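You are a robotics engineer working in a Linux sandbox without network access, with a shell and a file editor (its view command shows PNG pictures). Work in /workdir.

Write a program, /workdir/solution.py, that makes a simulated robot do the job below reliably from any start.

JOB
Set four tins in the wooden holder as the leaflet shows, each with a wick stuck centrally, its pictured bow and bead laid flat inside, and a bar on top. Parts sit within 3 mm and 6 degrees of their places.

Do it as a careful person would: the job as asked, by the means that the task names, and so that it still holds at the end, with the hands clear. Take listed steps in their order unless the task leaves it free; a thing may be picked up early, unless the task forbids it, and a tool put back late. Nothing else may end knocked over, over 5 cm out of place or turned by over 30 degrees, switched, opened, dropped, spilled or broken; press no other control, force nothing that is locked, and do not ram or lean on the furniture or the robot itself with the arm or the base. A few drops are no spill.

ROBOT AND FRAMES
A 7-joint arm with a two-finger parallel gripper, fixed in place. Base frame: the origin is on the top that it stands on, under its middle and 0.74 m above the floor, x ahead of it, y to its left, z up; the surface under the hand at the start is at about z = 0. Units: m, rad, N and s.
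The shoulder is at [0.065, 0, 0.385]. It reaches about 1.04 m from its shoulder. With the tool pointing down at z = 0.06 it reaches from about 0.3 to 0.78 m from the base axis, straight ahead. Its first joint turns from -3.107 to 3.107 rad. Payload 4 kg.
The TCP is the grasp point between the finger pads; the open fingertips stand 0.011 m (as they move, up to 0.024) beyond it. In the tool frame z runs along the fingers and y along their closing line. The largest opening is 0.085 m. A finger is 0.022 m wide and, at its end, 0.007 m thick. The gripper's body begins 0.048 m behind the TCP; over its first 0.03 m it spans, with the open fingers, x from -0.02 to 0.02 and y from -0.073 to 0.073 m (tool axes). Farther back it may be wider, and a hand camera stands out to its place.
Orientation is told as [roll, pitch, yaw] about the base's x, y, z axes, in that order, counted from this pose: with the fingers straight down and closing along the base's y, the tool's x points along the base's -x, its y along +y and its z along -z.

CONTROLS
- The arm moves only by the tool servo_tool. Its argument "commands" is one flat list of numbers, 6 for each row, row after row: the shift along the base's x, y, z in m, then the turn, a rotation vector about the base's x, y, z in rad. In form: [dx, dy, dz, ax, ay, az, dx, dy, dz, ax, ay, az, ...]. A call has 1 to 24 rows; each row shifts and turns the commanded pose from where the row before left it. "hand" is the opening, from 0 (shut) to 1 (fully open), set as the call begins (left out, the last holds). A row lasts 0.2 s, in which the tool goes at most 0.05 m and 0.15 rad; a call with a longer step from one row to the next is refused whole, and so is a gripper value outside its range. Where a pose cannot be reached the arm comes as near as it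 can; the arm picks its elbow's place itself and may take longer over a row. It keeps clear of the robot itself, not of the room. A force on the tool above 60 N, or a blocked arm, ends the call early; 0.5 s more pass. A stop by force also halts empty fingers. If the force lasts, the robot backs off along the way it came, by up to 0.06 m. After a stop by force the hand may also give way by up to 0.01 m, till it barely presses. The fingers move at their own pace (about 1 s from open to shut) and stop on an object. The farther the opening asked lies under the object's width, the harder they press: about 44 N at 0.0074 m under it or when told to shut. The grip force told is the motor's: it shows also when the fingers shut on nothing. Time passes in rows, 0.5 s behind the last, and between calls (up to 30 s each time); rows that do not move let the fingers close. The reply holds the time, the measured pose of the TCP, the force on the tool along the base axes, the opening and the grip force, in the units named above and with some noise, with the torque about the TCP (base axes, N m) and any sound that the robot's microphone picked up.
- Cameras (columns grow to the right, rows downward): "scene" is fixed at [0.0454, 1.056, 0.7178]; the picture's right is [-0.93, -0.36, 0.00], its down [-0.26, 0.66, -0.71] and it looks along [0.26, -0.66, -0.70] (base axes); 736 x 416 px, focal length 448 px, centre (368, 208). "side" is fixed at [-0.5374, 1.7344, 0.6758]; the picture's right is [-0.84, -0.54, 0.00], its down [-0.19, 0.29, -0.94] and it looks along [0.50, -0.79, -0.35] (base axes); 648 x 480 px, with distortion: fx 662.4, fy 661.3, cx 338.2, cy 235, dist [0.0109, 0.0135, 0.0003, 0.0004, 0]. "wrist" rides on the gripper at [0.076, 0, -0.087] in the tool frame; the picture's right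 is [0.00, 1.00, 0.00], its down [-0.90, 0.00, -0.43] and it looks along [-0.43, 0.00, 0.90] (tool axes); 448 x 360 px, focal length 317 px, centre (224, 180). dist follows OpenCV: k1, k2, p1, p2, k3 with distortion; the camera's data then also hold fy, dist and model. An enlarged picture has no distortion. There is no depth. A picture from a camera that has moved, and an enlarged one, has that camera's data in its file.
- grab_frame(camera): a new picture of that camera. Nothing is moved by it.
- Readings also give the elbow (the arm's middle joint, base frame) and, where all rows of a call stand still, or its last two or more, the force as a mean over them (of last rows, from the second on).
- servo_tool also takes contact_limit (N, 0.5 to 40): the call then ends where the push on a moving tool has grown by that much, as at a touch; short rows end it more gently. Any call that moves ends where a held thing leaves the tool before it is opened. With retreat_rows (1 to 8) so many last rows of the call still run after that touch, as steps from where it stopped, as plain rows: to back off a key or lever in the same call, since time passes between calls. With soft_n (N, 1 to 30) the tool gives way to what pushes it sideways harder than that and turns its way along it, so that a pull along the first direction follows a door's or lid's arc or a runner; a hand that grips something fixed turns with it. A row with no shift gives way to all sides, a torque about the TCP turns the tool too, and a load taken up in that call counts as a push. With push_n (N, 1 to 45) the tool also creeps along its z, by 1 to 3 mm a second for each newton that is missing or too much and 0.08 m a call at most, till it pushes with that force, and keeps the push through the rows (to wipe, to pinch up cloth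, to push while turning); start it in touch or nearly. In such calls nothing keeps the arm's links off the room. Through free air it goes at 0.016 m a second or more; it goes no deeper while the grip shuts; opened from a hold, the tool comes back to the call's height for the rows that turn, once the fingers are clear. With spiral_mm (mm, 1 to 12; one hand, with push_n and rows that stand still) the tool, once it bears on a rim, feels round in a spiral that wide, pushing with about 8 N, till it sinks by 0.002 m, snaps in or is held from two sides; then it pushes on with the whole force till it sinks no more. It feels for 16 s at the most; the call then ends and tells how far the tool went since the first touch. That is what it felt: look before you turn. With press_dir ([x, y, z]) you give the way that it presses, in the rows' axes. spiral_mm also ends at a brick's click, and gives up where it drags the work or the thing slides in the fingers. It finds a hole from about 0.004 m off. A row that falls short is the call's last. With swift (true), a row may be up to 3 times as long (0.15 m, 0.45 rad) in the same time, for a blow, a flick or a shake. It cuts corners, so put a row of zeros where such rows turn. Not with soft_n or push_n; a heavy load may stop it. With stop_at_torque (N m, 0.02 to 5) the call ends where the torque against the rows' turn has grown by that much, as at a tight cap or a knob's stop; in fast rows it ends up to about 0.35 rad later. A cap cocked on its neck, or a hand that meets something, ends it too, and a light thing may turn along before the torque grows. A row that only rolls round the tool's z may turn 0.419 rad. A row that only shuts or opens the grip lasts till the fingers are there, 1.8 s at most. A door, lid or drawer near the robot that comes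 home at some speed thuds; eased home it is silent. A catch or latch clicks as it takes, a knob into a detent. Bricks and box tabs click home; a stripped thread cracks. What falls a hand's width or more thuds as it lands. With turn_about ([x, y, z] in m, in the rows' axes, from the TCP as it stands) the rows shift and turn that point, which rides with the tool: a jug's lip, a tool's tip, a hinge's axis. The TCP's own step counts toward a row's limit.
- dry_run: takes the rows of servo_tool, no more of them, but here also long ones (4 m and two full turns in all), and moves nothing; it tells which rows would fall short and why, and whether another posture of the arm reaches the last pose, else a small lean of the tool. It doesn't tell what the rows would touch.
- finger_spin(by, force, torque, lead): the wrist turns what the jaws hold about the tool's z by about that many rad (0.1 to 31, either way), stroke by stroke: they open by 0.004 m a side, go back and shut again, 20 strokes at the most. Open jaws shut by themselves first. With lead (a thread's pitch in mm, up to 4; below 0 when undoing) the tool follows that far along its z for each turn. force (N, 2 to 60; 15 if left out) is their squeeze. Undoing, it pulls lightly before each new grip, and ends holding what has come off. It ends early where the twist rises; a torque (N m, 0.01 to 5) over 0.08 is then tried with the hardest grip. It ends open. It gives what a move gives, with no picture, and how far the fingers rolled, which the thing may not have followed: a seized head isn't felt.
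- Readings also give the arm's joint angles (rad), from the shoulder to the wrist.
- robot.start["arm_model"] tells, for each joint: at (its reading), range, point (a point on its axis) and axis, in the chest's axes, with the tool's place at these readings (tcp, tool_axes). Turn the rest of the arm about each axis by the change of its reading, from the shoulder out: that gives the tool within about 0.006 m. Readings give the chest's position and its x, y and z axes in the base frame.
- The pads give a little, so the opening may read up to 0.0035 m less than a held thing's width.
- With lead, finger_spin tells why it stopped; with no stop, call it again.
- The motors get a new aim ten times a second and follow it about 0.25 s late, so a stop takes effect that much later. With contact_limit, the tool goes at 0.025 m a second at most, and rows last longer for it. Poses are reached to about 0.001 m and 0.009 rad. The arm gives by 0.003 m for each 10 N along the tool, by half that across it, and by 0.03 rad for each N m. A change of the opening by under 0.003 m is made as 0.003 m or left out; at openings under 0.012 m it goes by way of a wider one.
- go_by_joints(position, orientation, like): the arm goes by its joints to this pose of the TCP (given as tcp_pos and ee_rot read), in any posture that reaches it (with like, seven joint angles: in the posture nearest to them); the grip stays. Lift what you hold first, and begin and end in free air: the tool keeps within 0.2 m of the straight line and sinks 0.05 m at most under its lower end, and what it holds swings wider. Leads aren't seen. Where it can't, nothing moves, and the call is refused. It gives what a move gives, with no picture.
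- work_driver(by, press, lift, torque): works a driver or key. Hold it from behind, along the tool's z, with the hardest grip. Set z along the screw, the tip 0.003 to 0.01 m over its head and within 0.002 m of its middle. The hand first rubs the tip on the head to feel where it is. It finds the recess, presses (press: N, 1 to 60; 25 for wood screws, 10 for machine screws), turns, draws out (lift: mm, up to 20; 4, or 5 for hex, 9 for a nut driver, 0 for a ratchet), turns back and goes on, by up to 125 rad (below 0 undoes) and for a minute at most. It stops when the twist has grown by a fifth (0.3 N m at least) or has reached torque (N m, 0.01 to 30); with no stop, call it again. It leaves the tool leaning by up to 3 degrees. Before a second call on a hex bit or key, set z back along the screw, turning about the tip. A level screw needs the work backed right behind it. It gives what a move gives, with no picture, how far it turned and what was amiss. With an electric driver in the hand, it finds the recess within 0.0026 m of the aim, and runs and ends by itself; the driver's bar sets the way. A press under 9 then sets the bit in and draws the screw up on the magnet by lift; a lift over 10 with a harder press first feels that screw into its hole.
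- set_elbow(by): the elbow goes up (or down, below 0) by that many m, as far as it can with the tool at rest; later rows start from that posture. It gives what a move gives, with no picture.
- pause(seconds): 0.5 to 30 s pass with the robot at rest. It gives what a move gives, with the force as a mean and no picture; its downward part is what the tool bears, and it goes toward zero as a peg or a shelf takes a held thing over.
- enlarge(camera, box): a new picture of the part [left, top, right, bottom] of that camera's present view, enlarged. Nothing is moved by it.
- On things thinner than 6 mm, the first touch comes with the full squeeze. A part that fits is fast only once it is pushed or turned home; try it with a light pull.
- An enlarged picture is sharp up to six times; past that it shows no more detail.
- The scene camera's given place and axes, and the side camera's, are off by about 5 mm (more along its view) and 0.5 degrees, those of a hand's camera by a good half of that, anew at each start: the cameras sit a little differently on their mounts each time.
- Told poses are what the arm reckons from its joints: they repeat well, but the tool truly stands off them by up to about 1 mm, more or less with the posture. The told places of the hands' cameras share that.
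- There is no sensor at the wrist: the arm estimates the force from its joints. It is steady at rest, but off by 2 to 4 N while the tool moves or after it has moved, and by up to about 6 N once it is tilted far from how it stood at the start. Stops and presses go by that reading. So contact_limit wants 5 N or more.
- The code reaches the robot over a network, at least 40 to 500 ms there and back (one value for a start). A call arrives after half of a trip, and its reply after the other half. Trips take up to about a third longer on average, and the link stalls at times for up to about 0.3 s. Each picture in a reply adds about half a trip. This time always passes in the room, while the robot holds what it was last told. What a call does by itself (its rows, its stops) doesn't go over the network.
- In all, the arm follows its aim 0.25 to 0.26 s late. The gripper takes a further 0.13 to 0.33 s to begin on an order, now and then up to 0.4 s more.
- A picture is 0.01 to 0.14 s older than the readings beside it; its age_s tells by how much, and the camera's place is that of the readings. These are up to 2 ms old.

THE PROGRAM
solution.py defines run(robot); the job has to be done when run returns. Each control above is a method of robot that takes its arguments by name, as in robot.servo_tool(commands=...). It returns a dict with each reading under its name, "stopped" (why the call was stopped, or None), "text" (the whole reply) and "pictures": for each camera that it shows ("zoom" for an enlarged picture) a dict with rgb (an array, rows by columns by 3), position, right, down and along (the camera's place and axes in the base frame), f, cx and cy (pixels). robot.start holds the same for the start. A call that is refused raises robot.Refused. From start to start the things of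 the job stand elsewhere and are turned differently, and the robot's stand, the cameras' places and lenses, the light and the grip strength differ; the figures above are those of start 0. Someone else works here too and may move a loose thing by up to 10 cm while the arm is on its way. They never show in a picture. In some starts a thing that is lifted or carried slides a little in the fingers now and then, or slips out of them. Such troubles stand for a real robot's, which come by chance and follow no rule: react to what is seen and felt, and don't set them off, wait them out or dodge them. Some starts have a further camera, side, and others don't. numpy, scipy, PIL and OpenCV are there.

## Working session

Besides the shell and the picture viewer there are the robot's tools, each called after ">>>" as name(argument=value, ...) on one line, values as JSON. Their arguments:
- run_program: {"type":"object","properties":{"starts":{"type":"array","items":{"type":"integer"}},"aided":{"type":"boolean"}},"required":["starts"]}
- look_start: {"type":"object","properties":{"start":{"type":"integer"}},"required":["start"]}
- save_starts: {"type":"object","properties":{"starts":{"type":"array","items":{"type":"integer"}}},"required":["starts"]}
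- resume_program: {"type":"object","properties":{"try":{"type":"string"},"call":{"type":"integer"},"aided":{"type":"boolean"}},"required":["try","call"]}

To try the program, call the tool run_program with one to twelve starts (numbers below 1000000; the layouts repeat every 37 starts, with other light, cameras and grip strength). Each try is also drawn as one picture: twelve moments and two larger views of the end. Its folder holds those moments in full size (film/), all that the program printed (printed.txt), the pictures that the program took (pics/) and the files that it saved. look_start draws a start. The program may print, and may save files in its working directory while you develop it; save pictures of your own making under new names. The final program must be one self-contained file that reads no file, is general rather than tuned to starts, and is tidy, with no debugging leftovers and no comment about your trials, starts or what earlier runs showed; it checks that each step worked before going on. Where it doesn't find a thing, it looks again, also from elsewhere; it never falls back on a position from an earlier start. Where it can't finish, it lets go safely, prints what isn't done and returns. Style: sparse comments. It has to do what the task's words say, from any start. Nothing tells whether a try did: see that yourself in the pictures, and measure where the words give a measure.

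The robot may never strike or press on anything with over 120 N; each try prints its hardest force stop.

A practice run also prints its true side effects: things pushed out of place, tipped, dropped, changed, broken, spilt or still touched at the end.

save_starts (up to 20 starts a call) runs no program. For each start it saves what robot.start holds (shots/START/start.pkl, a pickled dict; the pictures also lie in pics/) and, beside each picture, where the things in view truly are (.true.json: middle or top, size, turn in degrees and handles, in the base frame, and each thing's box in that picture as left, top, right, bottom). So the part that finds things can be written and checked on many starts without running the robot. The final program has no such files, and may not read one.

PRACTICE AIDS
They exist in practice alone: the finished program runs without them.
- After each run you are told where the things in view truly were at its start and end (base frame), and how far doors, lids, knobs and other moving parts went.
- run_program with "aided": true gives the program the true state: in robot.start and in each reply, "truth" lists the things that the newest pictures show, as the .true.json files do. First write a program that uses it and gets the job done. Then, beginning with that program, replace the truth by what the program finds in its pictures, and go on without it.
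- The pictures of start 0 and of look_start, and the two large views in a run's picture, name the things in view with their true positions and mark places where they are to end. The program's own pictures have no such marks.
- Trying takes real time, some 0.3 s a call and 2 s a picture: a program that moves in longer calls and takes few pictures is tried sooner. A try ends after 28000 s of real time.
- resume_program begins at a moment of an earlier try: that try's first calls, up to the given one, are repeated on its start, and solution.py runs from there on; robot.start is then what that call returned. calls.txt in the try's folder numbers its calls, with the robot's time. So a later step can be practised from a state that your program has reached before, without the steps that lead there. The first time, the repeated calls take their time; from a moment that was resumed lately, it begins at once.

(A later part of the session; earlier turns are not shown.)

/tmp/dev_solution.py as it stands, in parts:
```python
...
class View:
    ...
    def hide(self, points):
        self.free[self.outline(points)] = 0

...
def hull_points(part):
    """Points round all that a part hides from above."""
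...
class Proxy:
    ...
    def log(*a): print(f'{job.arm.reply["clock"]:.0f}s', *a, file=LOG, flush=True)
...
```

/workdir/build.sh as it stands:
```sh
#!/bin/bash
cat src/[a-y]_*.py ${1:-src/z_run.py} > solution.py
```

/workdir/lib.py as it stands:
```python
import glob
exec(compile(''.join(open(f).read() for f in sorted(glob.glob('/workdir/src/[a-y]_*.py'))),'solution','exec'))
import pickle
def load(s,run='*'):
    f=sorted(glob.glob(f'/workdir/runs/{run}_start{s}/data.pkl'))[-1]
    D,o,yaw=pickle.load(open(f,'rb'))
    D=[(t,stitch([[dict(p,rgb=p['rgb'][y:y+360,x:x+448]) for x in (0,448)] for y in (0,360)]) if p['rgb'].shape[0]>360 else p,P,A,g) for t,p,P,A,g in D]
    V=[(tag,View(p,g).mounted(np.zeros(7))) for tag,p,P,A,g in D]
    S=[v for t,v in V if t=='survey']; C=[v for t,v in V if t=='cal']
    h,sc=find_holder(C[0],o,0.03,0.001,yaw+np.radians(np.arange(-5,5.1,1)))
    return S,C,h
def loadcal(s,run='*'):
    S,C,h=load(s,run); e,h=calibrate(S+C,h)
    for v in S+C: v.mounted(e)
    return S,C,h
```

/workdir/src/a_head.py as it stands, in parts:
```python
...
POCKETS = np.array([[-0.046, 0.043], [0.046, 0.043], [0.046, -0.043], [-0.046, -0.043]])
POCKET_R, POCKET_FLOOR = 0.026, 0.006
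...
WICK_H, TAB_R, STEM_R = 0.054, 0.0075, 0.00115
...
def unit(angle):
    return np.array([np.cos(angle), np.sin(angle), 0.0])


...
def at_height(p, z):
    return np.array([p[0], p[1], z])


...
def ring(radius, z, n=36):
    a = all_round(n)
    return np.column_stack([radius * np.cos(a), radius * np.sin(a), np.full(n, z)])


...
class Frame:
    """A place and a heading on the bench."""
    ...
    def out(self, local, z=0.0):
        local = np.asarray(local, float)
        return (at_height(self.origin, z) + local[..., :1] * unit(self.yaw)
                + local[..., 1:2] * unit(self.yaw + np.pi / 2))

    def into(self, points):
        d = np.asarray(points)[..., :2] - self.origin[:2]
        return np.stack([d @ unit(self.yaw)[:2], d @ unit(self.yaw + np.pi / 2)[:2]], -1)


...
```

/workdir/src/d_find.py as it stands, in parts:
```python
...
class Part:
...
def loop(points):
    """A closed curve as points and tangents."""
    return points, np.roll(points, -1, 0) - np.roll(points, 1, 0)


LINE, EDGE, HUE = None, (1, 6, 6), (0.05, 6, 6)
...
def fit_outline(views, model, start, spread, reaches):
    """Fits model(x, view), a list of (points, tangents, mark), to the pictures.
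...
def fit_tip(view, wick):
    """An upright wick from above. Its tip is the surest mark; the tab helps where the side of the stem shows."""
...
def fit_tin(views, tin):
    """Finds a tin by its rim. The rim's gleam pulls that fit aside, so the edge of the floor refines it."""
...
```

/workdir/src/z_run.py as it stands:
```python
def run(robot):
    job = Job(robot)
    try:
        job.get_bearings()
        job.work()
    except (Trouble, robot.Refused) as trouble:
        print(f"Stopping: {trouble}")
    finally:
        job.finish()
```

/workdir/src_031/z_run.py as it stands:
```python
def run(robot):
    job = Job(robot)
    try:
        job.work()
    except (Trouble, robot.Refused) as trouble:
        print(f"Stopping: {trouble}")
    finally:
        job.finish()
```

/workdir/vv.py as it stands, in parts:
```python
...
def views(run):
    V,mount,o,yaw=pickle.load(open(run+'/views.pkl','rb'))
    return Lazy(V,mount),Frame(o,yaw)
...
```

```bash
cd /workdir && sed -n 620,960p src/g_job.py
```

```text
        self.let_go()

    def handy(self, part, itself, well=False):
        """Whether a part that lay so could be taken at all, or well in the grip that it needs next."""
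        clearance = self.world.obstacles([itself])
        return any(within_reach(grip.pose) and within_reach(grip.hover)
                   and (not well or ((grip.direct or grip.rights) and strain(grip.pose) < (0.3 if part.flat else 0.9)))
                   and min(clearance(p, grip.wide) for p in (grip.pose.backed(0.004 * (not well)), grip.hover)) > 0.004 * well
                   for grip in GRIPS[part.kind](part, self.world))

    def carry_over(self, k, rise):
        """Brings the held part above its place in pocket k; gives that place."""
        _, pose, place = self.best_pose(self.held, self.grip, self.places(self.held, self.grip, k), self.contents(k))
        if pose is None:
            raise Slid(f"the {self.held.kind} cannot reach its place in this grip")
        self.travel(pose.moved(rise * UP))
        return place

    def touch_down(self, k):
        """Sets the held wick on the tin's floor until it is seen to stand in its place there."""
        arm, tin = self.arm, self.sight(k)
        goal = self.line_up(self.aim("wick", k))
        level = goal.p[2]
        for attempt in range(5):
            self.close_in(goal.moved(0.003 * UP))
            if not self.feel(-0.009 * UP) or abs(arm.pose.p[2] - level) > 0.005:
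                raise Slid("the wick does not meet the tin's floor where it should")
            self.sight(k)
            aim = self.aim("wick", k)
            seen = self.look_at(replace(self.in_hand(), foot=at_height(self.in_hand().foot, aim[2])))
            if seen.score < 0.36:
                raise Slid("the wick has slid in the fingers")
            if inside(Frame(aim, self.world.holder.yaw).into(seen.foot), np.array([0.0003, 0.0006]) * (1 + attempt / 4)):
                break
            goal = arm.pose.moved(at_height(aim - seen.foot, 0.0))
            if attempt < 4:
                self.check(arm.shift(0.002 * UP))
        if arm.pose.p[2] > level + 0.0015 and not self.done["bow"][k]:
            raise Gone(tin)  # it stands on the pocket's edge
        return at_height(seen.foot, aim[2])

    def put_tin(self, k):
        foot, _ = self.carry_over(k, 0.02)
        self.seat(self.line_up(foot))
        return foot, 0.0

    def seat(self, goal):
        """Lowers the held tin into its pocket and lets go."""
        self.approach(goal, -UP, 0.011)
        self.feel(goal.p - 0.002 * UP - self.arm.pose.p)
        if self.arm.pose.p[2] > goal.p[2] + 0.003:
            raise Slid("the tin does not go into its pocket")
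        self.let_go(0.01)

    def put_wick(self, k):
        """A wick that is held the least bit askew does not stick; it is then let stand, to be pressed from above."""
        self.carry_over(k, 0.035)
        self.jolted.discard(k)
        self.found_loose[k] = 0
        try:
            foot = self.touch_down(k)
            self.press(0.002)
            if not self.lifts_tin(k):
                foot = self.touch_down(k)
                self.jolted.add(k)
                self.found_loose[k] = 1
        except Trouble:
            foot = at_height(self.in_hand().foot, self.aim("wick", k)[2])
            if not self.holding() or not self.lifts_tin(k):
                raise
        self.let_go(0.012)
        return foot, 0.0

    def press(self, depth):
        self.check(self.arm.shift(-depth * UP, 0.001))
        self.arm.rest(12)
        self.check(self.arm.shift(max(0.0, depth - 0.0015) * UP, 0.002))

    def lifts_tin(self, k, height=0.011):
        """Lifts the held wick a little; if the tin comes up with it, lowers that again."""
        arm, tin, low = self.arm, self.done["tin"][k], self.arm.pose
        self.check(arm.shift(height * UP, 0.002))
        view, merits = [self.close_up(tin.middle, 0.042)], []
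        for by in (arm.pose.p - low.p, 0.0):
            seen = fit_rim(view, replace(tin, foot=tin.foot + by), (0.002, 0.001))
            merits.append(seen.score - apart(seen.foot, tin.foot + by) / 0.005)
        if merits[0] > merits[1]:
            self.check(arm.shift(low.p + 0.11 * height * UP - arm.pose.p, 0.002))
        return merits[0] > merits[1]

    def put_bow(self, k):
        """The fingers straddle the wick and drop the bow from as low as they fit into the tin."""
        arm = self.arm
        _, yaw = self.carry_over(k, 0.064)
        tin = self.sight(k)
        foot = Frame(tin.foot, yaw).out([BOW_DROP, 0], tin.foot[2] + TIN_FLOOR)
        goal = self.line_up(foot + 0.0108 * UP, yaw)
        self.approach(goal, -UP, 0.056)
        self.approach(goal, -UP, 0.018)
        if self.feel(goal.p - arm.pose.p) and arm.pose.p[2] > goal.p[2] + 0.004:
            raise Slid("the bow does not go into the tin")
        bow = self.held
        for by in (0.003, 0.0045):
            self.release(by)
            arm.open_to(0.016)
            if arm.gap < 0.02:
                break
            self.check(arm.shift(0.002 * UP))
        self.check(arm.shift(0.065 * UP, 0.012))
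        if arm.gap > 0.02:
            self.held = bow
            raise Slid("the bow has stayed in the fingers")
        return foot, yaw

    def put_bead(self, k):
        """The fingers stay just above the bow. With the tin's wall close behind them, they open by the least they can."""
        arm = self.arm
        self.carry_over(k, 0.064)
        self.sight(k)
        foot = self.aim("bead", k)
        goal = self.line_up(foot + 0.001 * UP)
        over_bow = BOW_H + 0.0017 + 0.0003 * bool(self.tilt(self.done["bow"][k], k))
        self.close_in(goal.above(foot[2] + over_bow + tip_reach(arm.gap)))
        if not self.holding():
            raise Trouble("the bead slipped out")
        self.release(0.004)
        self.check(arm.shift(0.0055 * UP + 0.0005 * unit(self.world.holder.yaw), 0.002))
        arm.open_to(arm.gap - 0.0036)  # lest they wedge in the tin and lift it
        self.check(arm.shift(0.065 * UP, 0.008))
        return foot, 0.0

    def put_bar(self, k):
        """The least push on the tin would set its bead rolling, so the bar is let go just above the rim."""
        arm, wick = self.arm, self.done["wick"][k]
        _, yaw = self.carry_over(k, 0.042)
        self.sight(k)
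        foot = self.aim("bar", k)
        goal = self.line_up(foot + 0.0022 * UP, yaw)
        self.close_in(goal.moved((wick.foot[2] + WICK_H + 0.001 - foot[2]) * UP))
        if self.feel((goal.p[2] - arm.pose.p[2]) * UP) and arm.pose.p[2] > goal.p[2] + 0.003:
            self.check(arm.shift(0.035 * UP))
            raise Slid("the bar does not go over the wick")
        if apart(goal.p, arm.pose.p) > 0.0005:
            self.check(arm.shift(0.7 * at_height(goal.p - arm.pose.p, 0.0)))
        self.let_go(0.004)
        return foot, yaw

    # ---- checking and correcting

    def twist_off(self, part):
        """How far a part is turned from its place."""
        yaw = part.yaw - self.world.holder.yaw
        return {"bow": wrap(yaw), "bar": wrap(2 * yaw - np.pi) / 2}.get(part.kind, 0.0)

    def tilt(self, part, k):
        """How far the wick's tab may tilt a bow whose tails lie on it."""
        wick = self.done["wick"][k]
        out = apart(part.foot, wick.foot) if wick and part.kind == "bow" else np.inf
        return 0.00105 / (min(out, BOW_CLEAR) - 0.0013) if out < BOW_CLEAR + 0.0003 else 0.0

    def skew(self, part, k):
        """The share of the allowed angle that a part is off."""
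        return np.hypot(self.twist_off(part), self.tilt(part, k)) / np.radians(6)

    def offset(self, part, k):
        """The share of the allowed distance that a part is off its place, by the pocket or by the tin."""
        place = self.done["tin"][k].foot + PLACE[part.kind] * unit(self.world.holder.yaw)
        off = max(apart(part.foot, place), apart(part.foot, place - self.play[k]))
        return np.hypot(off, 0.0013 * (part.kind == "bow")) / 0.003

    def misfit(self, part, k):
        return max(self.offset(part, k), self.skew(part, k)) if part.flat else np.inf

    def handiest(self, poses):
        return min(poses, key=lambda pose: strain(pose) + 0.05 * abs(pose.twist - self.arm.twist) + 9 * (not within_reach(pose)))

    def push(self, k):
        """Shoves a bow outward with the edges of the fingers, astride the wick and just above its tab."""
        arm, bow, wick, way = self.arm, self.done["bow"][k], self.done["wick"][k], unit(self.holder.yaw)

        def behind(foot, axes):
            spot = wick.foot + ((foot - wick.foot) @ way - self.bow_back) * way + 0.003 * UP
            return pad_on(spot, axes, 0.007, PAD_HALF * np.sign(axes[:, 0] @ way))

        axes = self.handiest([behind(bow.foot, pitched(self.holder.yaw + flip, lean)) for flip, lean in ((0, -15), (np.pi, 15))]).axes
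        arm.open_to(0.007)
        self.travel(behind(bow.foot, axes).moved(0.06 * UP))
        tin = self.sight(k)
        aim, start = self.aim("bow", k), behind(bow.foot - 0.0014 * way, axes)
        was, reached, goal = (bow.foot - tin.foot) @ way, -np.inf, behind(aim, axes).p
        self.approach(start, -UP, 0.012)
        self.feel(start.p - arm.pose.p)
        for _ in range(6 if arm.pose.p[2] < start.p[2] + 0.001 else 0):
            # The joints stick and jump, so each shove is aimed a little short.
            self.check(arm.shift(((goal - arm.pose.p) @ way - 0.0003) * way))
            reached = max(reached, (arm.pose.p - goal) @ way)
            self.check(arm.shift(-0.0016 * way))
            if reached > -0.0002:
                break
        self.check(arm.shift(0.06 * UP, 0.012))
        expected = max(was, (aim - tin.foot) @ way + reached)
        bow.foot = bow.foot + (expected - was) * way
        self.inspect(k)
        if expected > was:
            lies = (bow.foot - tin.foot) @ way
            self.bow_back += np.clip((0.5 if lies > was + 0.0003 else 1.0) * (lies - expected), -0.0005, 0.0005)

    def drag(self, k):
        """Presses the fingertips on the bow, astride the wick, and draws it toward its place."""
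        arm, bow, wick = self.arm, self.done["bow"][k], self.done["wick"][k]
        shift = at_height(self.aim("bow", k) - bow.foot, 0.0)
        way = shift / np.linalg.norm(shift)
        slips_off_tab = 0.0005 * (apart(bow.foot, wick.foot) < 0.0122 and shift @ way > 0.0012)
        shift, spin = way * min(0.004, shift @ way - slips_off_tab), np.clip(-self.twist_off(bow), -0.25, 0.25)
        along = heading(bow.foot + shift / 2 - wick.foot) - spin / 2
        spot = bow.foot + 0.0055 * unit(along) + (BOW_H - 0.0002) * UP
        start = self.handiest([pad_on(spot, tool_axes(along + flip), 0.0105, edge) for flip, edge in ((0, PAD_HALF), (np.pi, -PAD_HALF))])
        arm.open_to(0.0105)
        self.travel(start.moved(0.056 * UP))
        self.approach(start.moved(-0.001 * way), -UP, 0.004)
        self.check(arm.shift(0.0007 * way))
        if self.feel(-0.008 * UP):
            goal = carried(arm.pose, bow, bow.foot + shift, bow.yaw + spin)
            self.check(arm.shift(-0.0009 * UP))
            halfway = Pose(at_height(goal.p - 0.5 * shift, arm.pose.p[2]), goal.axes)
            if abs(spin) > 0.02 or shift @ way > 0.002:
                self.check(arm.follow(line(arm.pose, halfway, 0.001)))
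            self.check(arm.glide(goal, way))
            bow.foot, bow.yaw = bow.foot + shift, bow.yaw + spin
        self.check(arm.shift(0.06 * UP, 0.016))
        self.jolted.add(k)
        self.inspect(k)

    def press_home(self, k):
        """Presses a wick down with a fingertip on its end."""
        arm, wick = self.arm, self.done["wick"][k]
        axes = self.handiest([Pose(wick.foot + WICK_H * UP, tool_axes(self.holder.yaw + side)) for side in all_round(4)]).axes
        arm.open_to(0.0)
        self.travel(pad_on(wick.foot + (WICK_H + 0.02) * UP, axes, 0.0))
        self.approach(pad_on(wick.foot + WICK_H * UP + 0.003 * axes[:, 1], axes, 0.0), -UP, 0.004)
        if self.feel(-0.009 * UP):
            self.press(0.002)
        self.check(arm.shift(0.004 * UP, 0.001))
        self.check(arm.shift(0.02 * UP))

    def secure(self, k):
        """Tries whether a wick is stuck. A press may shear a sound bond, so only a wick that was found loose gets one."""
        if self.found_loose[k]:
            self.press_home(k)
        self.found_loose[k] = 0 if self.sticks(k) else self.found_loose[k] + 1
        if self.found_loose[k] > 4:
            self.withdraw(k, "wick", "bow", "bead")
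        if not self.found_loose[k]:
            self.jolted.discard(k)
        self.inspect(k)

    def sticks(self, k):
        """Takes a wick by its very end, so as not to lever it off, to see whether its tin comes up with it."""
        arm, wick = self.arm, self.done["wick"][k]

        def on_stem(axes):
            return pad_on(wick.foot + WICK_H * UP, axes, 0.0023, back=0.0035)

        axes = self.handiest([on_stem(tool_axes(self.holder.yaw + side)) for side in (0, np.pi)]).axes
        arm.open_to(0.018)
        self.travel(on_stem(axes).moved(0.02 * UP))
        self.sight(k)
        self.close_in(on_stem(axes), axes[:, 1])
        try:
            arm.open_to(0.0)
            arm.rest(2)
            self.sight(k)
            low = arm.pose
            if self.lifts_tin(k, 0.004):
                return True
            self.check(arm.shift(low.p - arm.pose.p, 0.002))
            return False
        finally:
            self.release(0.012)
            arm.shift(0.03 * UP, 0.012)

    def off_centre(self, k):
        """How far a tin stands from where it leaves its wick and its bow the most to spare."""
        wick, tin = self.done["wick"][k], self.done["tin"][k]
        return self.play[k] - np.clip(at_height(tin.foot + WICK_OUT * unit(self.holder.yaw) - wick.foot, 0.0) / 2, -0.0004, 0.0004)

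    def centre(self, k):
        """Shuts the fingers on a tin's rim, which pushes it back to the middle of its pocket."""
        arm, tin, off = self.arm, self.done["tin"][k], self.off_centre(k)
        spot, way = at_height(self.world.pocket(k), tin.foot[2] + TIN_H - 0.0005), normal(at_height(off, 0.0))
        start = self.handiest([pad_on(spot, tool_axes(heading(way) + side), 0.057, back=0.009) for side in (np.pi / 2, -np.pi / 2)])
        arm.open_to(0.066)
        self.travel(start.moved(0.045 * UP))
        self.approach(start, -UP, 0.0)
        goal = self.look_at(tin).foot - off
        for retries in (2, 1, 0):
            arm.open_to(0.055)
            arm.rest(2)
            miss = np.clip((goal - self.look_at(tin).foot) @ way, -0.0015, 0.0015)
            self.release(0.008)
            if abs(miss) < 0.0003 or not retries:
                break
            self.close_in(arm.pose.moved(miss * way), way)
        self.check(arm.shift(0.05 * UP, 0.016))
        self.inspect(k)

    def roll(self, bead, by):
        """Rolls a bead along under the shut fingertips; tells whether there was room for that."""
        arm, top, clearance = self.arm, bead.foot + BEAD_H * UP, self.world.obstacles([bead])
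        starts = [pad_on(top - by / 2, tool_axes(heading(by) + flip), 0.0) for flip in (0, np.pi)]
        starts = [pose for pose in starts if all(within_reach(p) and clearance(p, 0.0) > 0.003 for p in (pose, pose.moved(2 * by)))]
        if not starts or self.world.floor(bead.foot + by + 0.008 * normal(by)) != bead.foot[2]:
            return False
        start = self.handiest(starts)
        arm.open_to(0.0)
        self.travel(start.moved(0.02 * UP))
        self.approach(start, -UP, 0.004)
        self.feel(-0.008 * UP)
        self.check(arm.shift(-0.0006 * UP))
        self.check(arm.shift(2 * by, 0.002))
        self.check(arm.shift(0.003 * UP, 0.001))
        self.check(arm.shift(0.03 * UP))
        bead.foot = bead.foot + by
        return True

    def raking_ways(self, part):
        """The free ways along which a part may be shoved, each with a cost that favours the handier ends."""
        world, aim = self.world, heading(next(iter(self.free_spots(part)), SHOULDER) - part.foot)
        points, others = tab_ring(part.foot, part.axis, 12) if part.kind == "wick" else body_points(part), world.others(part)
        others = cKDTree(others[(others[:, 2] > world.floor(part.foot) + 0.002) & (others[:, 2] < 0.03), :2])
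        for way, far in itertools.product(part.yaw + all_round(12), (0.06, 0.03)):
            by = far * unit(way)
            rooms = [others.query((points + share * by)[:, :2])[0].min() for share in np.linspace(0, 1, 7)]
            snag = max(0.0, min(rooms[0] - 0.001, 0.006) - min(rooms[1:]))
            if snag < 0.002:
                cost = abs(wrap(way - aim)) + 0.5 * (far < 0.05) + 500 * snag
                cost += 3 * (not self.handy(replace(part, foot=part.foot + 0.7 * by), part))
                if cost < 4.7:
                    yield cost, by

    def raking_stroke(self, part):
```

```bash
cd /workdir && cat tabs.py && grep -n "def fit_tip" -A32 src/d_find.py && grep -n "def fit_outline" -A48 src/d_find.py && grep -n "def fit_wick" -A40 src/d_find.py
```

```text
from vv import *
import glob,sys,collections
rows=[]
for run in sorted(glob.glob('runs/108_start*'))+['runs/107_start20','runs/107_start25']:
    V,h=views(run); epoch=collections.Counter()
    for l in open(run+'/log.txt'):
        m=re.search(r'PLAN (\d) wick|W (?:press_home|tip_out) (\d)',l)
        if m: epoch[int(m[1] or m[2])]+=1
        m=re.search(r'INSPECT #(\d+) (\d)',l)
        if not m or 'wick' not in l or 'bar' in l: continue
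        n,k=int(m[1]),int(m[2]); P={a:np.array(b.split(),float)/1000 for a,b in re.findall(r'\| (\w+) \[(.*?)\]',l)}
        v=V[n]; tin=fit_tin([v],Part('tin',h.out(POCKETS[k]+P['tin'],POCKET_FLOOR)))
        off=tin.foot-h.out(POCKETS[k]+P['tin'],POCKET_FLOOR)
        tip=fit_tip(v,Part('wick',h.out(POCKETS[k]+P['wick'],0.008)+off))
        for kind in ('bow','bead'):
            if kind in P: v.hide(hull_points(Part(kind,h.out(POCKETS[k]+P[kind],0.008)+off,h.yaw)))
        pts,tan=loop(ring(TAB_R,0.0008,60))
        x,sh=fit_outline([v],lambda x,view:[(at_height(x,0.008)+pts,tan,EDGE)],tip.foot[:2],np.array([0.002,0.002]),(0.0012,0.0008,0.0005))
        f=Frame(tin.foot,h.yaw)
        rows.append((run,k,epoch[k],len(P),*f.into(tip.foot)*1000,*f.into(at_height(x,0))*1000,sh[0]))
pickle.dump(rows,open('tabs.pkl','wb'))
G=collections.defaultdict(list)
for r in rows: G[r[:3]].append(r[3:])
A=np.array([r[3:] for r in rows])
for n in (2,3,4):
    a=A[A[:,0]==n]; print(n,len(a),'tab-tip mean',(a[:,3:5]-a[:,1:3]).mean(0),'sd',(a[:,3:5]-a[:,1:3]).std(0),'share',np.percentile(a[:,5],[5,50]))
D=np.vstack([np.array(g)[:,1:5]-np.array(g)[:,1:5].mean(0) for g in G.values() if len(g)>2]); print('repeat sd tip,tab',D.std(0),len(D), 'mean of both',((D[:,:2]+D[:,2:])/2).std(0))
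for key in [('runs/108_start50',0,2),('runs/108_start50',3,1),('runs/108_start44',2,1)]: print(key); print(np.array(G[key]).T)
372:def fit_tip(view, wick):
373-    """An upright wick from above. Its tip is the surest mark; the tab helps where the side of the stem shows."""
374-    marks = [(*loop(ring(STEM_R, WICK_H - 0.0004, 16)), HUE), (*loop(ring(TAB_R, 0.0008, 40)), EDGE)]
375-    for used in (marks[:1], marks):
376-        def model(x, view):
377-            return [(at_height(x, wick.foot[2]) + points, tangents, mark) for points, tangents, mark in used]
378-
379-        fits = [fit_outline([view], model, wick.foot[:2] + by[:2], np.array([0.002, 0.002]), (0.0012, 0.0008, 0.0005))
380-                for by in [np.zeros(3), *ring(0.0015, 0, 6)]]
381-        x, shares = max(fits, key=lambda fit: np.mean(fit[1]) - 30 * apart(fit[0], wick.foot))
382-        if shares[0] > 0.99:
383-            break
384-    return replace(wick, foot=at_height(x, wick.foot[2]), score=ramp(shares[0], 0.4, 1))
385-
386-
387-def fit_along_stem(views, wick):
388-    """Fits a lying wick's stem, then looks along its line for the tab and the tip."""
389-    x, shares = fit_outline(views, lambda x, view: [stem_line(x[:3], tipped(wick.axis, x[3:]), np.linspace(-0.016, 0.016, 14))],
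390-                            [*wick.middle, 0, 0], np.array([0.005, 0.005, 0.003, 0.1, 0.1]), (0.004, 0.002, 0.001))
391-    middle, axis = x[:3], tipped(wick.axis, x[3:])
392-    if shares[0] < 0.6 or not 0 < middle[2] < 0.045:
393-        return replace(wick, score=0.0)
394-    spots = np.arange(-55, 56) * 0.001
395-    across = normal(np.cross(axis, UP))
396-
397-    def borne_out(points, tangents, mark):
398-        points = (middle + points + spots[:, None, None] * axis).reshape(-1, 3)
399-        weights = np.array([trace(view, points, np.tile(tangents, (len(spots), 1)), mark, 0.0008)[2] for view in views])
400-        weights = weights.reshape(len(views), len(spots), -1)
401-        return np.nansum(weights, (0, 2)) / np.maximum(np.isfinite(weights).sum((0, 2)), 1)
402-
403-    stem = borne_out(np.zeros((1, 3)), axis[None], LINE)
404-    tab = borne_out(*loop(tab_ring(np.zeros(3), axis, 16)), EDGE)
313:def fit_outline(views, model, start, spread, reaches):
314-    """Fits model(x, view), a list of (points, tangents, mark), to the pictures.
315-
316-    Gives x and, for each item of the list, the share of it that the pictures bear out.
317-    """
318-    x = start = np.array(start, float)
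319-    if not views:
320-        return x, [0.0, 0.0]
321-    for reach in reaches:
322-        traces = [[trace(view, *curve, reach) for curve in model(x, view)] for view in views]
323-        weights = np.nan_to_num(np.concatenate([t[2] for row in traces for t in row]))
324-
325-        def misses(y):
326-            return np.concatenate([((view.project(curve[0]) - t[0]) * t[1]).sum(1)
327-                                   for view, row in zip(views, traces) for curve, t in zip(model(y, view), row)])
328-
329-        miss = misses(x)
330-        slopes = np.column_stack([(misses(x + 0.01 * d) - miss) * 100 for d in np.diag(spread)])
331-        step = np.zeros(len(x))
332-        for _ in range(8):
333-            trust = weights / (1 + ((miss + slopes @ step) / max(0.0003, reach / 3)) ** 2) ** 2 / 0.0008 ** 2
334-            step = -np.linalg.solve((slopes.T * trust) @ slopes + np.eye(len(x)),
335-                                    (slopes.T * trust) @ miss + (x - start) / spread)
336-        x = x + step * spread
337-    shares = []
338-    for curves in zip(*[[trace(view, *curve, 0.0008)[2] for curve in model(x, view)] for view in views]):
339-        weights = np.concatenate(curves)
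340-        shares.append(np.nansum(weights) / max(np.isfinite(weights).sum(), 0.4 * len(curves[0]), 1))
341-    return x, shares
342-
343-
344-def showing(views, point):
345-    """The views that show a place, the steepest first."""
346-    views = [view for view in views if view.sees(point + ring(0.006, 0, 4)).all()]
347-    return sorted(views, key=lambda view: apart(view.position, point))
348-
349-
350-def tipped(axis, by):
351-    """The axis tipped by two small angles."""
352-    axis = axis + np.asarray(by) @ square_to(axis)
353-    return axis / np.linalg.norm(axis)
354-
355-
356-def stem_line(foot, axis, spots):
357-    return foot + np.outer(spots, axis), np.tile(axis, (len(spots), 1)), LINE
358-
359-
360-def fit_wick(views, wick, reaches=(0.003, 0.0015, 0.001), lift=0.003, sway=0.03, held=False):
361-    """The wick as the pictures show it, scored by its tab and, unless the fingers hide that, its stem."""
360:def fit_wick(views, wick, reaches=(0.003, 0.0015, 0.001), lift=0.003, sway=0.03, held=False):
361-    """The wick as the pictures show it, scored by its tab and, unless the fingers hide that, its stem."""
362-    def model(x, view):
363-        axis = tipped(wick.axis, x[3:])
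364-        tab = (*loop(tab_ring(x[:3], axis, 32)), EDGE)
365-        return [tab] if held else [tab, stem_line(x[:3], axis, np.linspace(0.01, WICK_H - 0.003, 16))]
366-
367-    x, shares = fit_outline(views, model, [*wick.foot, 0, 0], np.array([0.005, 0.005, lift, sway, sway]), reaches)
368-    axis = tipped(wick.axis, x[3:])
369-    return replace(wick, foot=x[:3], axis=axis, yaw=heading(axis) if wick.lying else wick.yaw, score=np.prod(shares))
370-
371-
372-def fit_tip(view, wick):
373-    """An upright wick from above. Its tip is the surest mark; the tab helps where the side of the stem shows."""
374-    marks = [(*loop(ring(STEM_R, WICK_H - 0.0004, 16)), HUE), (*loop(ring(TAB_R, 0.0008, 40)), EDGE)]
375-    for used in (marks[:1], marks):
376-        def model(x, view):
377-            return [(at_height(x, wick.foot[2]) + points, tangents, mark) for points, tangents, mark in used]
378-
379-        fits = [fit_outline([view], model, wick.foot[:2] + by[:2], np.array([0.002, 0.002]), (0.0012, 0.0008, 0.0005))
380-                for by in [np.zeros(3), *ring(0.0015, 0, 6)]]
381-        x, shares = max(fits, key=lambda fit: np.mean(fit[1]) - 30 * apart(fit[0], wick.foot))
382-        if shares[0] > 0.99:
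383-            break
384-    return replace(wick, foot=at_height(x, wick.foot[2]), score=ramp(shares[0], 0.4, 1))
385-
386-
387-def fit_along_stem(views, wick):
388-    """Fits a lying wick's stem, then looks along its line for the tab and the tip."""
389-    x, shares = fit_outline(views, lambda x, view: [stem_line(x[:3], tipped(wick.axis, x[3:]), np.linspace(-0.016, 0.016, 14))],
390-                            [*wick.middle, 0, 0], np.array([0.005, 0.005, 0.003, 0.1, 0.1]), (0.004, 0.002, 0.001))
391-    middle, axis = x[:3], tipped(wick.axis, x[3:])
392-    if shares[0] < 0.6 or not 0 < middle[2] < 0.045:
393-        return replace(wick, score=0.0)
394-    spots = np.arange(-55, 56) * 0.001
395-    across = normal(np.cross(axis, UP))
396-
397-    def borne_out(points, tangents, mark):
398-        points = (middle + points + spots[:, None, None] * axis).reshape(-1, 3)
399-        weights = np.array([trace(view, points, np.tile(tangents, (len(spots), 1)), mark, 0.0008)[2] for view in views])
400-        weights = weights.reshape(len(views), len(spots), -1)
```

```bash
cd /workdir && cat summ && ./summ 108 | cut -c1-220 | head -150
```

```text
#!/bin/bash
# summ RUN: events and last inspections
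for d in runs/$1_start*; do echo "== ${d#runs/}"; grep -E 'lifts|W (secure|press_home|drag|push|centre|withdraw|rake|tip_out)|^!!|parked' $d/log.txt | awk '{ if ($1=="!!") printf "[%s] ", substr($0,4,40); else if ($2=="lifts") printf "%s%s ", substr($3,1,1), ($4?"t":""); else if ($2=="parked") printf "p "; else if ($3=="withdraw") printf "%s%s%s ", $3,$4,$5; else printf "%s%s ", substr($3,1,6), ($3=="rake"?"-"$4:$4) }'; echo; grep INSPECT $d/log.txt | tail -4 | sed 's/.*INSPECT #[0-9]* //; s/\[[^]]*\] //g; s/ s[01]\.[0-9]*//g; s/ 0\.0 m/ m/g; s/  */ /g'; done
== 108_start44
rake-tin T T centre1 p T rake-wick p p T p drag3 secure3 Tt p withdraw2('bead',) p withdraw2('bead',) p centre2 drag2 secure2 Tt withdraw2('bead',) p centre2 drag2 secure2 Tt p [All four tins are ready.] [real 1271] 
0 | tin m0.16 t0 | wick m0.92 t0 | bow -2.3 m0.85 t0 | bead m0.54 t0 | bar 0.5 m0.66
1 | tin m0.15 t0 | wick m0.91 | bow -0.2 m0.86 t0 | bead m0.71 t0 | bar 0.2 m0.43 t0
2 | tin m0.05 t0 | wick m0.77 t0 | bow -2.1 m0.94 t0 | bead m0.83 t0 | bar 0.8 m0.55 t0
3 | tin m0.09 t0 | wick m0.58 t0 | bow -1.0 m0.93 | bead m0.88 | bar 0.6 m0.67 t0
== 108_start47
T T T p p T drag0 secure0 Tt drag2 secure2 Tt centre2 p [All four tins are ready.] [real 728] 
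0 | tin m0.14 t0 | wick m0.64 t0 | bow -0.3 m0.84 t0 | bead m0.39 t0 | bar 0.3 m0.42 t0
1 | tin m0.06 t0 | wick m0.82 t0 | bow -0.2 m0.82 t0 | bead m0.38 t0 | bar 0.5 m0.62 t0
2 | tin m0.25 t0 | wick m0.72 t0 | bow -0.4 m0.94 t0 | bead m0.70 t0 | bar -0.4 m0.59
3 | tin m0.19 t0 | wick m0.80 | bow -1.9 m0.86 | bead m0.58 | bar 0.1 m0.63 t0
== 108_start50
T centre0 withdraw0('wick',) T T T centre2 T p centre3 tip_ou3 withdraw3('tin', secure3 Tt p p withdraw0('bead',) p tip_ou0 withdraw0('tin', withdraw0('wick',) F secure0 press_0 Tt p p drag0 secure0 Ft secure0 press_0 Tt
0 | tin m0.19 t0 | wick m0.81 t0 | bow 1.2 m0.72 t0 | bead m0.95 t0 | bar -0.5 m0.55 t0
1 | tin m0.14 t0 | wick m0.72 t0 | bow m0.89 t6 | bead m0.45 t0 | bar m0.66 t0
2 | tin m0.05 t0 | wick m0.66 t0 | bow -0.6 m0.90 t0 | bead m0.61 t0 | bar 0.7 m0.39
3 | tin m0.10 t0 | wick m0.87 | bow 0.7 m0.69 | bead m0.72 | bar 0.8 m0.46 t0
== 108_start54
T T T T drag1 secure1 Tt centre3 drag3 secure3 Tt p [All four tins are ready.] [real 689] 
0 | tin m0.08 t0 | wick m0.75 t0 | bow -1.7 m0.91 t5 | bead m0.78 t0 | bar -0.1 m0.58
1 | tin m0.11 t0 | wick m0.72 | bow -1.3 m0.79 t0 | bead m0.55 t0 | bar 0.6 m0.54 t0
2 | tin m0.17 t0 | wick m0.53 t0 | bow -0.1 m0.92 t5 | bead m0.39 t0 | bar -0.0 m0.32 t0
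3 | tin m0.04 t0 | wick m0.68 t0 | bow -1.3 m0.90 | bead m0.42 | bar 0.2 m0.40 t0
== 108_start58
T T T withdraw2('wick',) T T [bow 2: the grip on a bow failed] centre3 drag3 secure3 Tt p [All four tins are ready.] [real 768] 
0 | tin m0.20 t0 | wick m0.71 | bow -0.5 m0.96 t6 | bead m0.82 t0 | bar m0.44 t0
1 | tin m0.22 t0 | wick m0.74 t0 | bow 1.6 m0.87 t0 | bead m0.44 t0 | bar 0.1 m0.58
2 | tin m0.14 t0 | wick m0.55 t0 | bow -0.4 m0.89 t5 | bead m0.14 t0 | bar -0.1 m0.43 t0
3 | tin m0.20 t0 | wick m0.64 t0 | bow -0.7 m0.94 | bead m0.65 | bar m0.39 t0
== 108_start61
p p T T T T push0 drag2 secure2 Tt drag2 secure2 Tt [bow 4: the bow has slid in the fingers] p [bow 4: the grip on a bow failed] drag3 secure3 Tt withdraw0('bead',) p withdraw0('bead',) p drag0 secure0 Tt drag0 secure0 T
0 | tin m0.26 t0 | wick m0.59 t0 | bow 0.4 m0.90 t0 | bead m0.72 t0 | bar 0.2 m0.36
1 | tin m0.08 t0 | wick m0.60 | bow -1.3 m0.96 t6 | bead m0.21 t0 | bar 0.6 m0.47 t0
2 | tin m0.13 t0 | wick m0.69 t0 | bow -1.7 m0.87 t0 | bead m0.41 t0 | bar 0.7 m0.56 t0
3 | tin m0.06 t0 | wick m0.67 t0 | bow 0.4 m0.88 | bead m0.72 | bar 0.5 m0.39 t0
```

```bash
cd /workdir && for s in 44 50 61; do echo == $s; grep -E "INSPECT|W withdraw|W tip_out" runs/108_start$s/log.txt | grep -B1 -E "W withdraw|W tip_out" | cut -c1-260; done
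```

```text
== 44
1821s INSPECT #109 2  | tin [ 0.37 -0.59] 0.0 m0.23 s1.00 t0 | wick [-1.77 -0.66] 0.0 m0.71 s1.00 t0 | bow [11.28 -0.44] -3.0 m1.01 s0.90 t0 | bead [-14.61  -0.5 ] 0.0 m0.79 s0.93 t0
1821s   W withdraw 2 ('bead',)
--
1938s INSPECT #120 2  | tin [-0.61  0.22] 0.0 m0.21 s1.00 t0 | wick [-2.72  0.09] 0.0 m0.91 s1.00 t0 | bow [10.33  0.69] -1.9 m0.93 s0.89 t0 | bead [-15.6    0.33] 0.0 m1.01 s0.93 t0
1938s   W withdraw 2 ('bead',)
--
2203s INSPECT #143 2  | tin [-0.44  0.3 ] 0.0 m0.18 s1.00 t0 | wick [-2.73  0.78] 0.0 m0.95 s1.00 t0 | bow [10.48  0.43] -2.4 m0.68 s0.89 t0 | bead [-15.76   1.22] 0.0 minf s0.93 t38
2203s   W withdraw 2 ('bead',)
== 50
350s INSPECT #28 0  | tin [0.37 0.22] 0.0 m0.14 s1.00 t0 | wick [-2.55 -0.51] 0.0 m1.00 s1.00 t0
350s   W withdraw 0 ('wick',)
--
812s INSPECT #101 3  | tin [0.22 0.28] 0.0 m0.12 s1.00 t0 | wick [-2.83 -0.05] 0.0 m1.02 s1.00 | bow [11.23  0.08] -0.3 m0.76 s0.88
812s   W tip_out 3 
833s   W withdraw 3 ('tin', 'wick', 'bow', 'bead', 'bar')
--
1196s INSPECT #131 0  | tin [ 0.27 -0.39] 0.0 m0.16 s1.00 t0 | wick [-2.65  0.77] 0.0 m1.05 s1.00 t0 | bow [11.38 -0.65] 0.0 m0.83 s0.92 t0 | bead [-15.    -1.59] 0.0 m0.98 s0.95 t0
1196s   W withdraw 0 ('bead',)
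1228s INSPECT #134 0  | tin [-0.52 -0.04] 0.0 m0.17 s1.00 t0 | wick [-3.42  1.17] 0.0 m1.21 s1.00 t0 | bow [10.64 -0.12] 0.6 m0.74 s0.94 t0
1228s   W tip_out 0 
1246s   W withdraw 0 ('tin', 'wick', 'bow', 'bead', 'bar')
1361s INSPECT #136 0  | tin [-0.64  0.22] 0.0 m0.23 s1.00 t0 | wick [-3.53  1.36] 0.0 m1.26 s1.00 t0
1361s   W withdraw 0 ('wick',)
== 61
1389s INSPECT #118 0  | tin [0.4  0.41] 0.0 m0.19 s1.00 t0 | wick [-1.02  0.18] 0.0 m0.48 s1.00 t0 | bow [10.47 -0.02] -1.6 m1.02 s0.94 t6 | bead [-13.75   0.9 ] 0.0 m0.54 s0.95 t0
1389s   W withdraw 0 ('bead',)
--
1510s INSPECT #129 0  | tin [0.21 0.66] 0.0 m0.23 s1.00 t0 | wick [-1.25  0.57] 0.0 m0.49 s1.00 t0 | bow [12.23 -0.25] -1.9 m1.06 s0.94 t0 | bead [-13.21   1.42] 0.0 m0.52 s0.96 t0
1510s   W withdraw 0 ('bead',)
```

```bash
cd /workdir && cat exp/dev.py | head -120
```

```text
import time, pickle
np.set_printoptions(suppress=True, linewidth=200, precision=2)
class PK(pickle.Pickler):
    def persistent_id(self,o):
        if isinstance(o,type) and globals().get(o.__name__) is o: return o.__name__
class UP_(pickle.Unpickler):
    def persistent_load(self,name): return globals()[name]
import builtins
class Proxy:
    def __init__(s,r): s.r,s.n,s.truth=r,0,None
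    def __getattr__(s,k):
        f=getattr(s.r,k)
        if k in('start','Refused'): return f
        def g(**kw):
            s.n+=1; rep=f(**kw)
            if k not in('enlarge','grab_frame','dry_run'):
                c=np.reshape(kw.get('commands',[0]*6),(-1,6))
                builtins.print(s.n,f"{rep['clock']:.0f}s",k[:5],len(c),np.round(c.sum(0)*1000,1),'->',np.round(np.array(rep['tcp_pos'])*1000,1),np.round(np.array(rep['ee_rot'])*1000),'q',np.round(rep['joint angles'],2),'F',np.round(rep['wrist_force']),rep['finger_gap'],(rep['stopped'] or '')[:60],file=TRACE,flush=True)
            if rep.get('truth') and k in('enlarge','grab_frame'): s.truth=rep['truth']
            return rep
        return g
def run(robot):
    global TRACE; TRACE=open('trace.txt','w')
    robot=Proxy(robot)
    if 'STATES' in globals():
        globals()['STATE']=STATES[min(STATES,key=lambda t:abs(t-robot.r.start['clock']))]
        robot.start=dict(robot.r.start,pictures={'wrist':dict(rgb=np.zeros((360,448,3)),f=316.9,cx=224.,cy=180.)})
    job = Job(robot); t0=time.time(); LOG=open('log.txt','w'); VIEWS=[]
    def log(*a): print(f'{job.arm.reply["clock"]:.0f}s', *a, file=LOG, flush=True)
    def loc(p):
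        h=job.world.holder
        return f'{p.kind} {np.append(h.into(p.foot),p.foot[2])*1000} yaw {np.degrees(wrap(p.yaw-h.yaw)):.1f}'+(f' ax {p.axis}' if p.kind=='wick' else '')+f' sc {p.score:.2f}'
    def hook(obj,name,after):
        f=getattr(obj,name)
        def g(*a,**k):
            r=f(*a,**k); after(r,*a,**k); return r
        setattr(obj,name,g)
    hook(job,'take_stock',lambda r,v:(log('STOCK',round(time.time()-t0),*['\n    '+loc(p) for p in job.world.parts if not p.placed]),pickle.dump(([(x.rgb.clip(0,255).astype(np.uint8),x.told,x.f,x.centre,x.gap) for x in v],job.mount,job.holder.origin,job.holder.yaw),open(f'survey{job.surveys}.pkl','wb'))))
    hook(job,'apply',lambda r,m,h,v:log('mount',m*1000,h.origin*1000,np.degrees(h.yaw)))
    hook(job,'plan',lambda r,ps,k:log('PLAN',k,loc(r[0]),'cost',round(r[1].cost,2),'direct',r[1].direct,'rights',r[1].rights,'lean',np.degrees(r[1].pose.tilt).round(),'twist',round(r[1].pose.twist,2),'w',r[1].wide))
    n=[0]
    def true(p):
        T=robot.truth; T=T.get('things',[]) if isinstance(T,dict) else T or []
        T=[t for t in T if p.kind==t['name'].split()[-1]]
        if not T: return ''
        t=min(T,key=lambda t:apart(t['centre'],p.middle)); h=job.world.holder
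        if apart(t['centre'],p.middle)>0.03: return ''
        return f"TRUE {np.append(h.into(np.array(t['centre'])),t['centre'][2])*1000} yaw {np.degrees(wrap(np.radians(t['yaw']+90)-h.yaw)):.0f} tilt {t['tilt']}"
    def seen(r,p,**k): log('  look #%d'%n[0],loc(r),'d',np.round(job.world.holder.into(r.foot)-job.world.holder.into(p.foot),5)*1000,round(np.degrees(wrap(r.yaw-p.yaw)),1),true(r))
    step=job.step; job.true=true
    def dumped(kind,k):
        if time.time()-t0>globals().get('LIMIT',9e9): raise Trouble('dev time limit')
        PK(open(f'state_{kind}{k}_{robot.n}.pkl','wb')).dump({a:getattr(job,a) for a in('mount','world','done','holder','ghosts','surveys','play','unchecked','jolted','fetched','label_errors','bow_back')}); step(kind,k)
    job.step=dumped
    hook(job,'look_at',seen)
    def keep(r,*a): VIEWS.append((r.rgb.astype(np.uint8),r.told,r.f,r.centre,r.gap)); n[0]=len(VIEWS)-1
    hook(job,'close_up',keep)
    hook(job,'feel',lambda r,by:log('  feel',by*1000,r,'z',round(job.arm.pose.p[2]*1000,1),'F',job.arm.force))
    hook(job,'close_in',lambda r,g,*a:log('  feel closein',job.holder.into(job.arm.pose.p)*1000-job.holder.into(g.p)*1000,round((job.arm.pose.p-g.p)[2]*1000,2)))
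    hook(job,'take',lambda r,*a:log('  took gap',job.arm.gap,job.arm.reply['grip_force'],'q',np.round(job.arm.reply['joint angles'],1)))
    hook(job,"lifts_tin",lambda r,k,*a:log("  lifts",r,*a))
    def before(name):
        f=getattr(job,name)
        def g(*a,**k):
            log('  W',name,*[loc(x) if isinstance(x,Part) else x for x in a],round(job.bow_back*1000,2) if name=='push' else ''); return f(*a,**k)
        g.__name__=name; setattr(job,name,g)
    for name in('push','drag','secure','press_home','tip_out','rake','dislodge','centre'): before(name)
    def near(r):
        PK(open(f'near{job.surveys}.pkl','wb')).dump(([(x.rgb.clip(0,255).astype(np.uint8),x.told,x.f,x.centre,x.gap) for x in r],job.mount,job.world,robot.truth))
    hook(job,'holder_views',near)
    drops=dict(min(DROPS.items(),key=lambda d:np.linalg.norm(np.subtract(d[0],robot.r.start['tcp_pos'])))[1]) if 'DROPS' in globals() else {}
    carry=job.carry_over
    def dropping(k,rise):
        place=carry(k,rise); d=drops.pop((job.held.kind,k),None)
        if d:
            p=job.in_hand(); arm=job.arm
            job.travel(carried(arm.pose,p,Frame(p.foot,job.holder.yaw).out(np.array(d[:2])/1000,p.foot[2]+(d[3]/1000 if d[3:] else 0)),p.yaw+np.radians(d[2])))
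            arm.open_to(arm.gap+0.012); arm.rest(2); raise Trouble('INJECTED drop')
        return place
    job.carry_over=dropping
    def insp(r,k):
        f=Frame(job.world.pocket(k),job.holder.yaw)
        log('INSPECT #%d'%n[0],k,'LITTER'*int(r),*[f"| {p.kind} {f.into(p.foot)*1000} {np.degrees(job.twist_off(p)):.1f} m{job.misfit(p,k):.2f} s{p.score:.2f}"+(' t'+true(p).split()[-1] if true(p) else '') for p in job.contents(k)])
    hook(job,'inspect',insp)
    hook(job.arm,'unwind',lambda r:log('  UNFLIP',job.arm.reply['joint angles']))
    hook(job,'roll',lambda r,b,by:log('  W roll',r,by*1000,true(b)[-9:]))
    hook(job,'stand_up',lambda r,b:log('  W stood',b.flat,true(b)[-9:]))
    hook(job,'withdraw',lambda r,k,*a:log('  W withdraw',k,a))
    hook(job,'examine',lambda r,p:log('  W examined',loc(p),'flat',p.flat,p.axis,true(p)))
    hook(job,'park',lambda r:log('  parked'))
    hook(job.arm,'note',lambda r,rep:r and log('  STOP',r[:150],'gap',rep['finger_gap']))
    hook(job.arm,'can_follow',lambda r,p:r or log('  dry run says no'))
    globals()['print']=lambda *a,**k:(builtins.print(*a,**k), k.get('file') or builtins.print('!!',*a,file=LOG,flush=True))
    try:
        if 'STATE' in globals():
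            import io,zlib,base64
            job.__dict__.update(UP_(io.BytesIO(zlib.decompress(base64.b64decode(STATE)))).load())
            job.world.wall=getattr(job.world,"wall",0.408); job.arm.level=job.mount[6]; job.arm.note(job.arm.reply); job.arm.rest(1)
            experiment(job,log)
        else: job.get_bearings(); job.work()
    except (Trouble, robot.Refused) as trouble:
        print(f"Stopping: {trouble}")
    finally:
        job.finish()
        job.holder and pickle.dump((VIEWS,job.mount,job.holder.origin,job.holder.yaw),open('views.pkl','wb'))
        print('real',round(time.time()-t0))
```

```bash
cd /workdir && ./build.sh && cat > tabs2.py <<'E'
from vv import *
import glob,sys,collections
rows=[]
for run in sorted(glob.glob('runs/108_start*'))+['runs/107_start20','runs/107_start25']:
    V,h=views(run); epoch=collections.Counter()
    for l in open(run+'/log.txt'):
        m=re.search(r'PLAN (\d) wick|W (?:press_home|tip_out) (\d)',l)
        if m: epoch[int(m[1] or m[2])]+=1
        m=re.search(r'INSPECT #(\d+) (\d)',l)
        if not m or 'wick' not in l or 'bar' in l: continue
        n,k=int(m[1]),int(m[2]); P={a:np.array(b.split(),float)/1000 for a,b in re.findall(r'\| (\w+) \[(.*?)\]',l)}
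        v=V[n]; tin=fit_tin([v],Part('tin',h.out(POCKETS[k]+P['tin'],POCKET_FLOOR)))
        off=tin.foot-h.out(POCKETS[k]+P['tin'],POCKET_FLOOR)
        tip=fit_tip(v,Part('wick',h.out(POCKETS[k]+P['wick'],0.008)+off))
        pts,tan=loop(ring(TAB_R,0.0008,60))
        def tab(sel):
            return fit_outline([v],lambda x,view:[(at_height(x,0.008)+pts[sel],tan[sel],EDGE)],tip.foot[:2],np.array([0.002,0.002]),(0.0012,0.0008,0.0005))
        x0,s0=tab(np.ones(len(pts),bool))
        x1,s1=tab(abs(pts@unit(h.yaw))<0.0055)
        for kind in ('bow','bead'):
            if kind in P: v.hide(hull_points(Part(kind,h.out(POCKETS[k]+P[kind],0.008)+off,h.yaw)))
        x2,s2=tab(np.ones(len(pts),bool))
        f=Frame(tin.foot,h.yaw)
        rows.append((run,k,epoch[k],len(P),*f.into(tip.foot)*1000,*f.into(at_height(x0,0))*1000,*f.into(at_height(x1,0))*1000,*f.into(at_height(x2,0))*1000,s0[0],s1[0],s2[0]))
pickle.dump(rows,open('tabs.pkl','wb'))
A=np.array([r[3:] for r in rows])
for n in (2,3,4):
    a=A[A[:,0]==n]
    for j,name in enumerate(('full','sides','hidden')):
        d=a[:,3+2*j:5+2*j]-a[:,1:3]
        print(n,len(a),name,'tab-tip mean',d.mean(0).round(2),'sd',d.std(0).round(2),'max',abs(d).max(0).round(2),'share',np.percentile(a[:,9+j],[0,5,50]).round(2))
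G=collections.defaultdict(list)
for r in rows: G[r[:3]].append(r[3:])
# change from no bow to bow
D=[]
for g in G.values():
    g=np.array(g)
    if (g[:,0]==2).any() and (g[:,0]>2).any(): D.append(g[g[:,0]>2,1:9].mean(0)-g[g[:,0]==2,1:9].mean(0))
D=np.array(D); print('change with bow: median',np.median(D,0).round(2),'sd',D.std(0).round(2),len(D))
E
python tabs2.py
```

```text
2 50 full tab-tip mean [0.12 0.08] sd [0.17 0.14] max [0.49 0.28] share [0.91 0.96 1.  ]
2 50 sides tab-tip mean [0.13 0.1 ] sd [0.19 0.14] max [0.51 0.3 ] share [0.82 0.93 1.  ]
2 50 hidden tab-tip mean [0.12 0.08] sd [0.17 0.14] max [0.49 0.28] share [0.91 0.96 1.  ]
3 108 full tab-tip mean [0.26 0.07] sd [0.21 0.23] max [0.96 0.84] share [0.95 0.96 1.  ]
3 108 sides tab-tip mean [0.14 0.07] sd [0.28 0.23] max [0.9  0.61] share [0.9  0.94 1.  ]
3 108 hidden tab-tip mean [0.36 0.07] sd [0.2  0.21] max [1.04 0.84] share [0.93 0.95 1.  ]
4 42 full tab-tip mean [0.05 0.12] sd [0.26 0.26] max [1.04 0.55] share [0.84 0.88 0.94]
4 42 sides tab-tip mean [0.12 0.11] sd [0.26 0.26] max [0.77 0.55] share [0.9  0.93 1.  ]
4 42 hidden tab-tip mean [0.36 0.09] sd [0.29 0.22] max [1.04 0.57] share [0.84 0.96 1.  ]
change with bow: median [-0.12  0.01 -0.04  0.03 -0.13  0.02  0.13  0.01] sd [0.31 0.28 0.27 0.24 0.26 0.24 0.27 0.21] 35
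```

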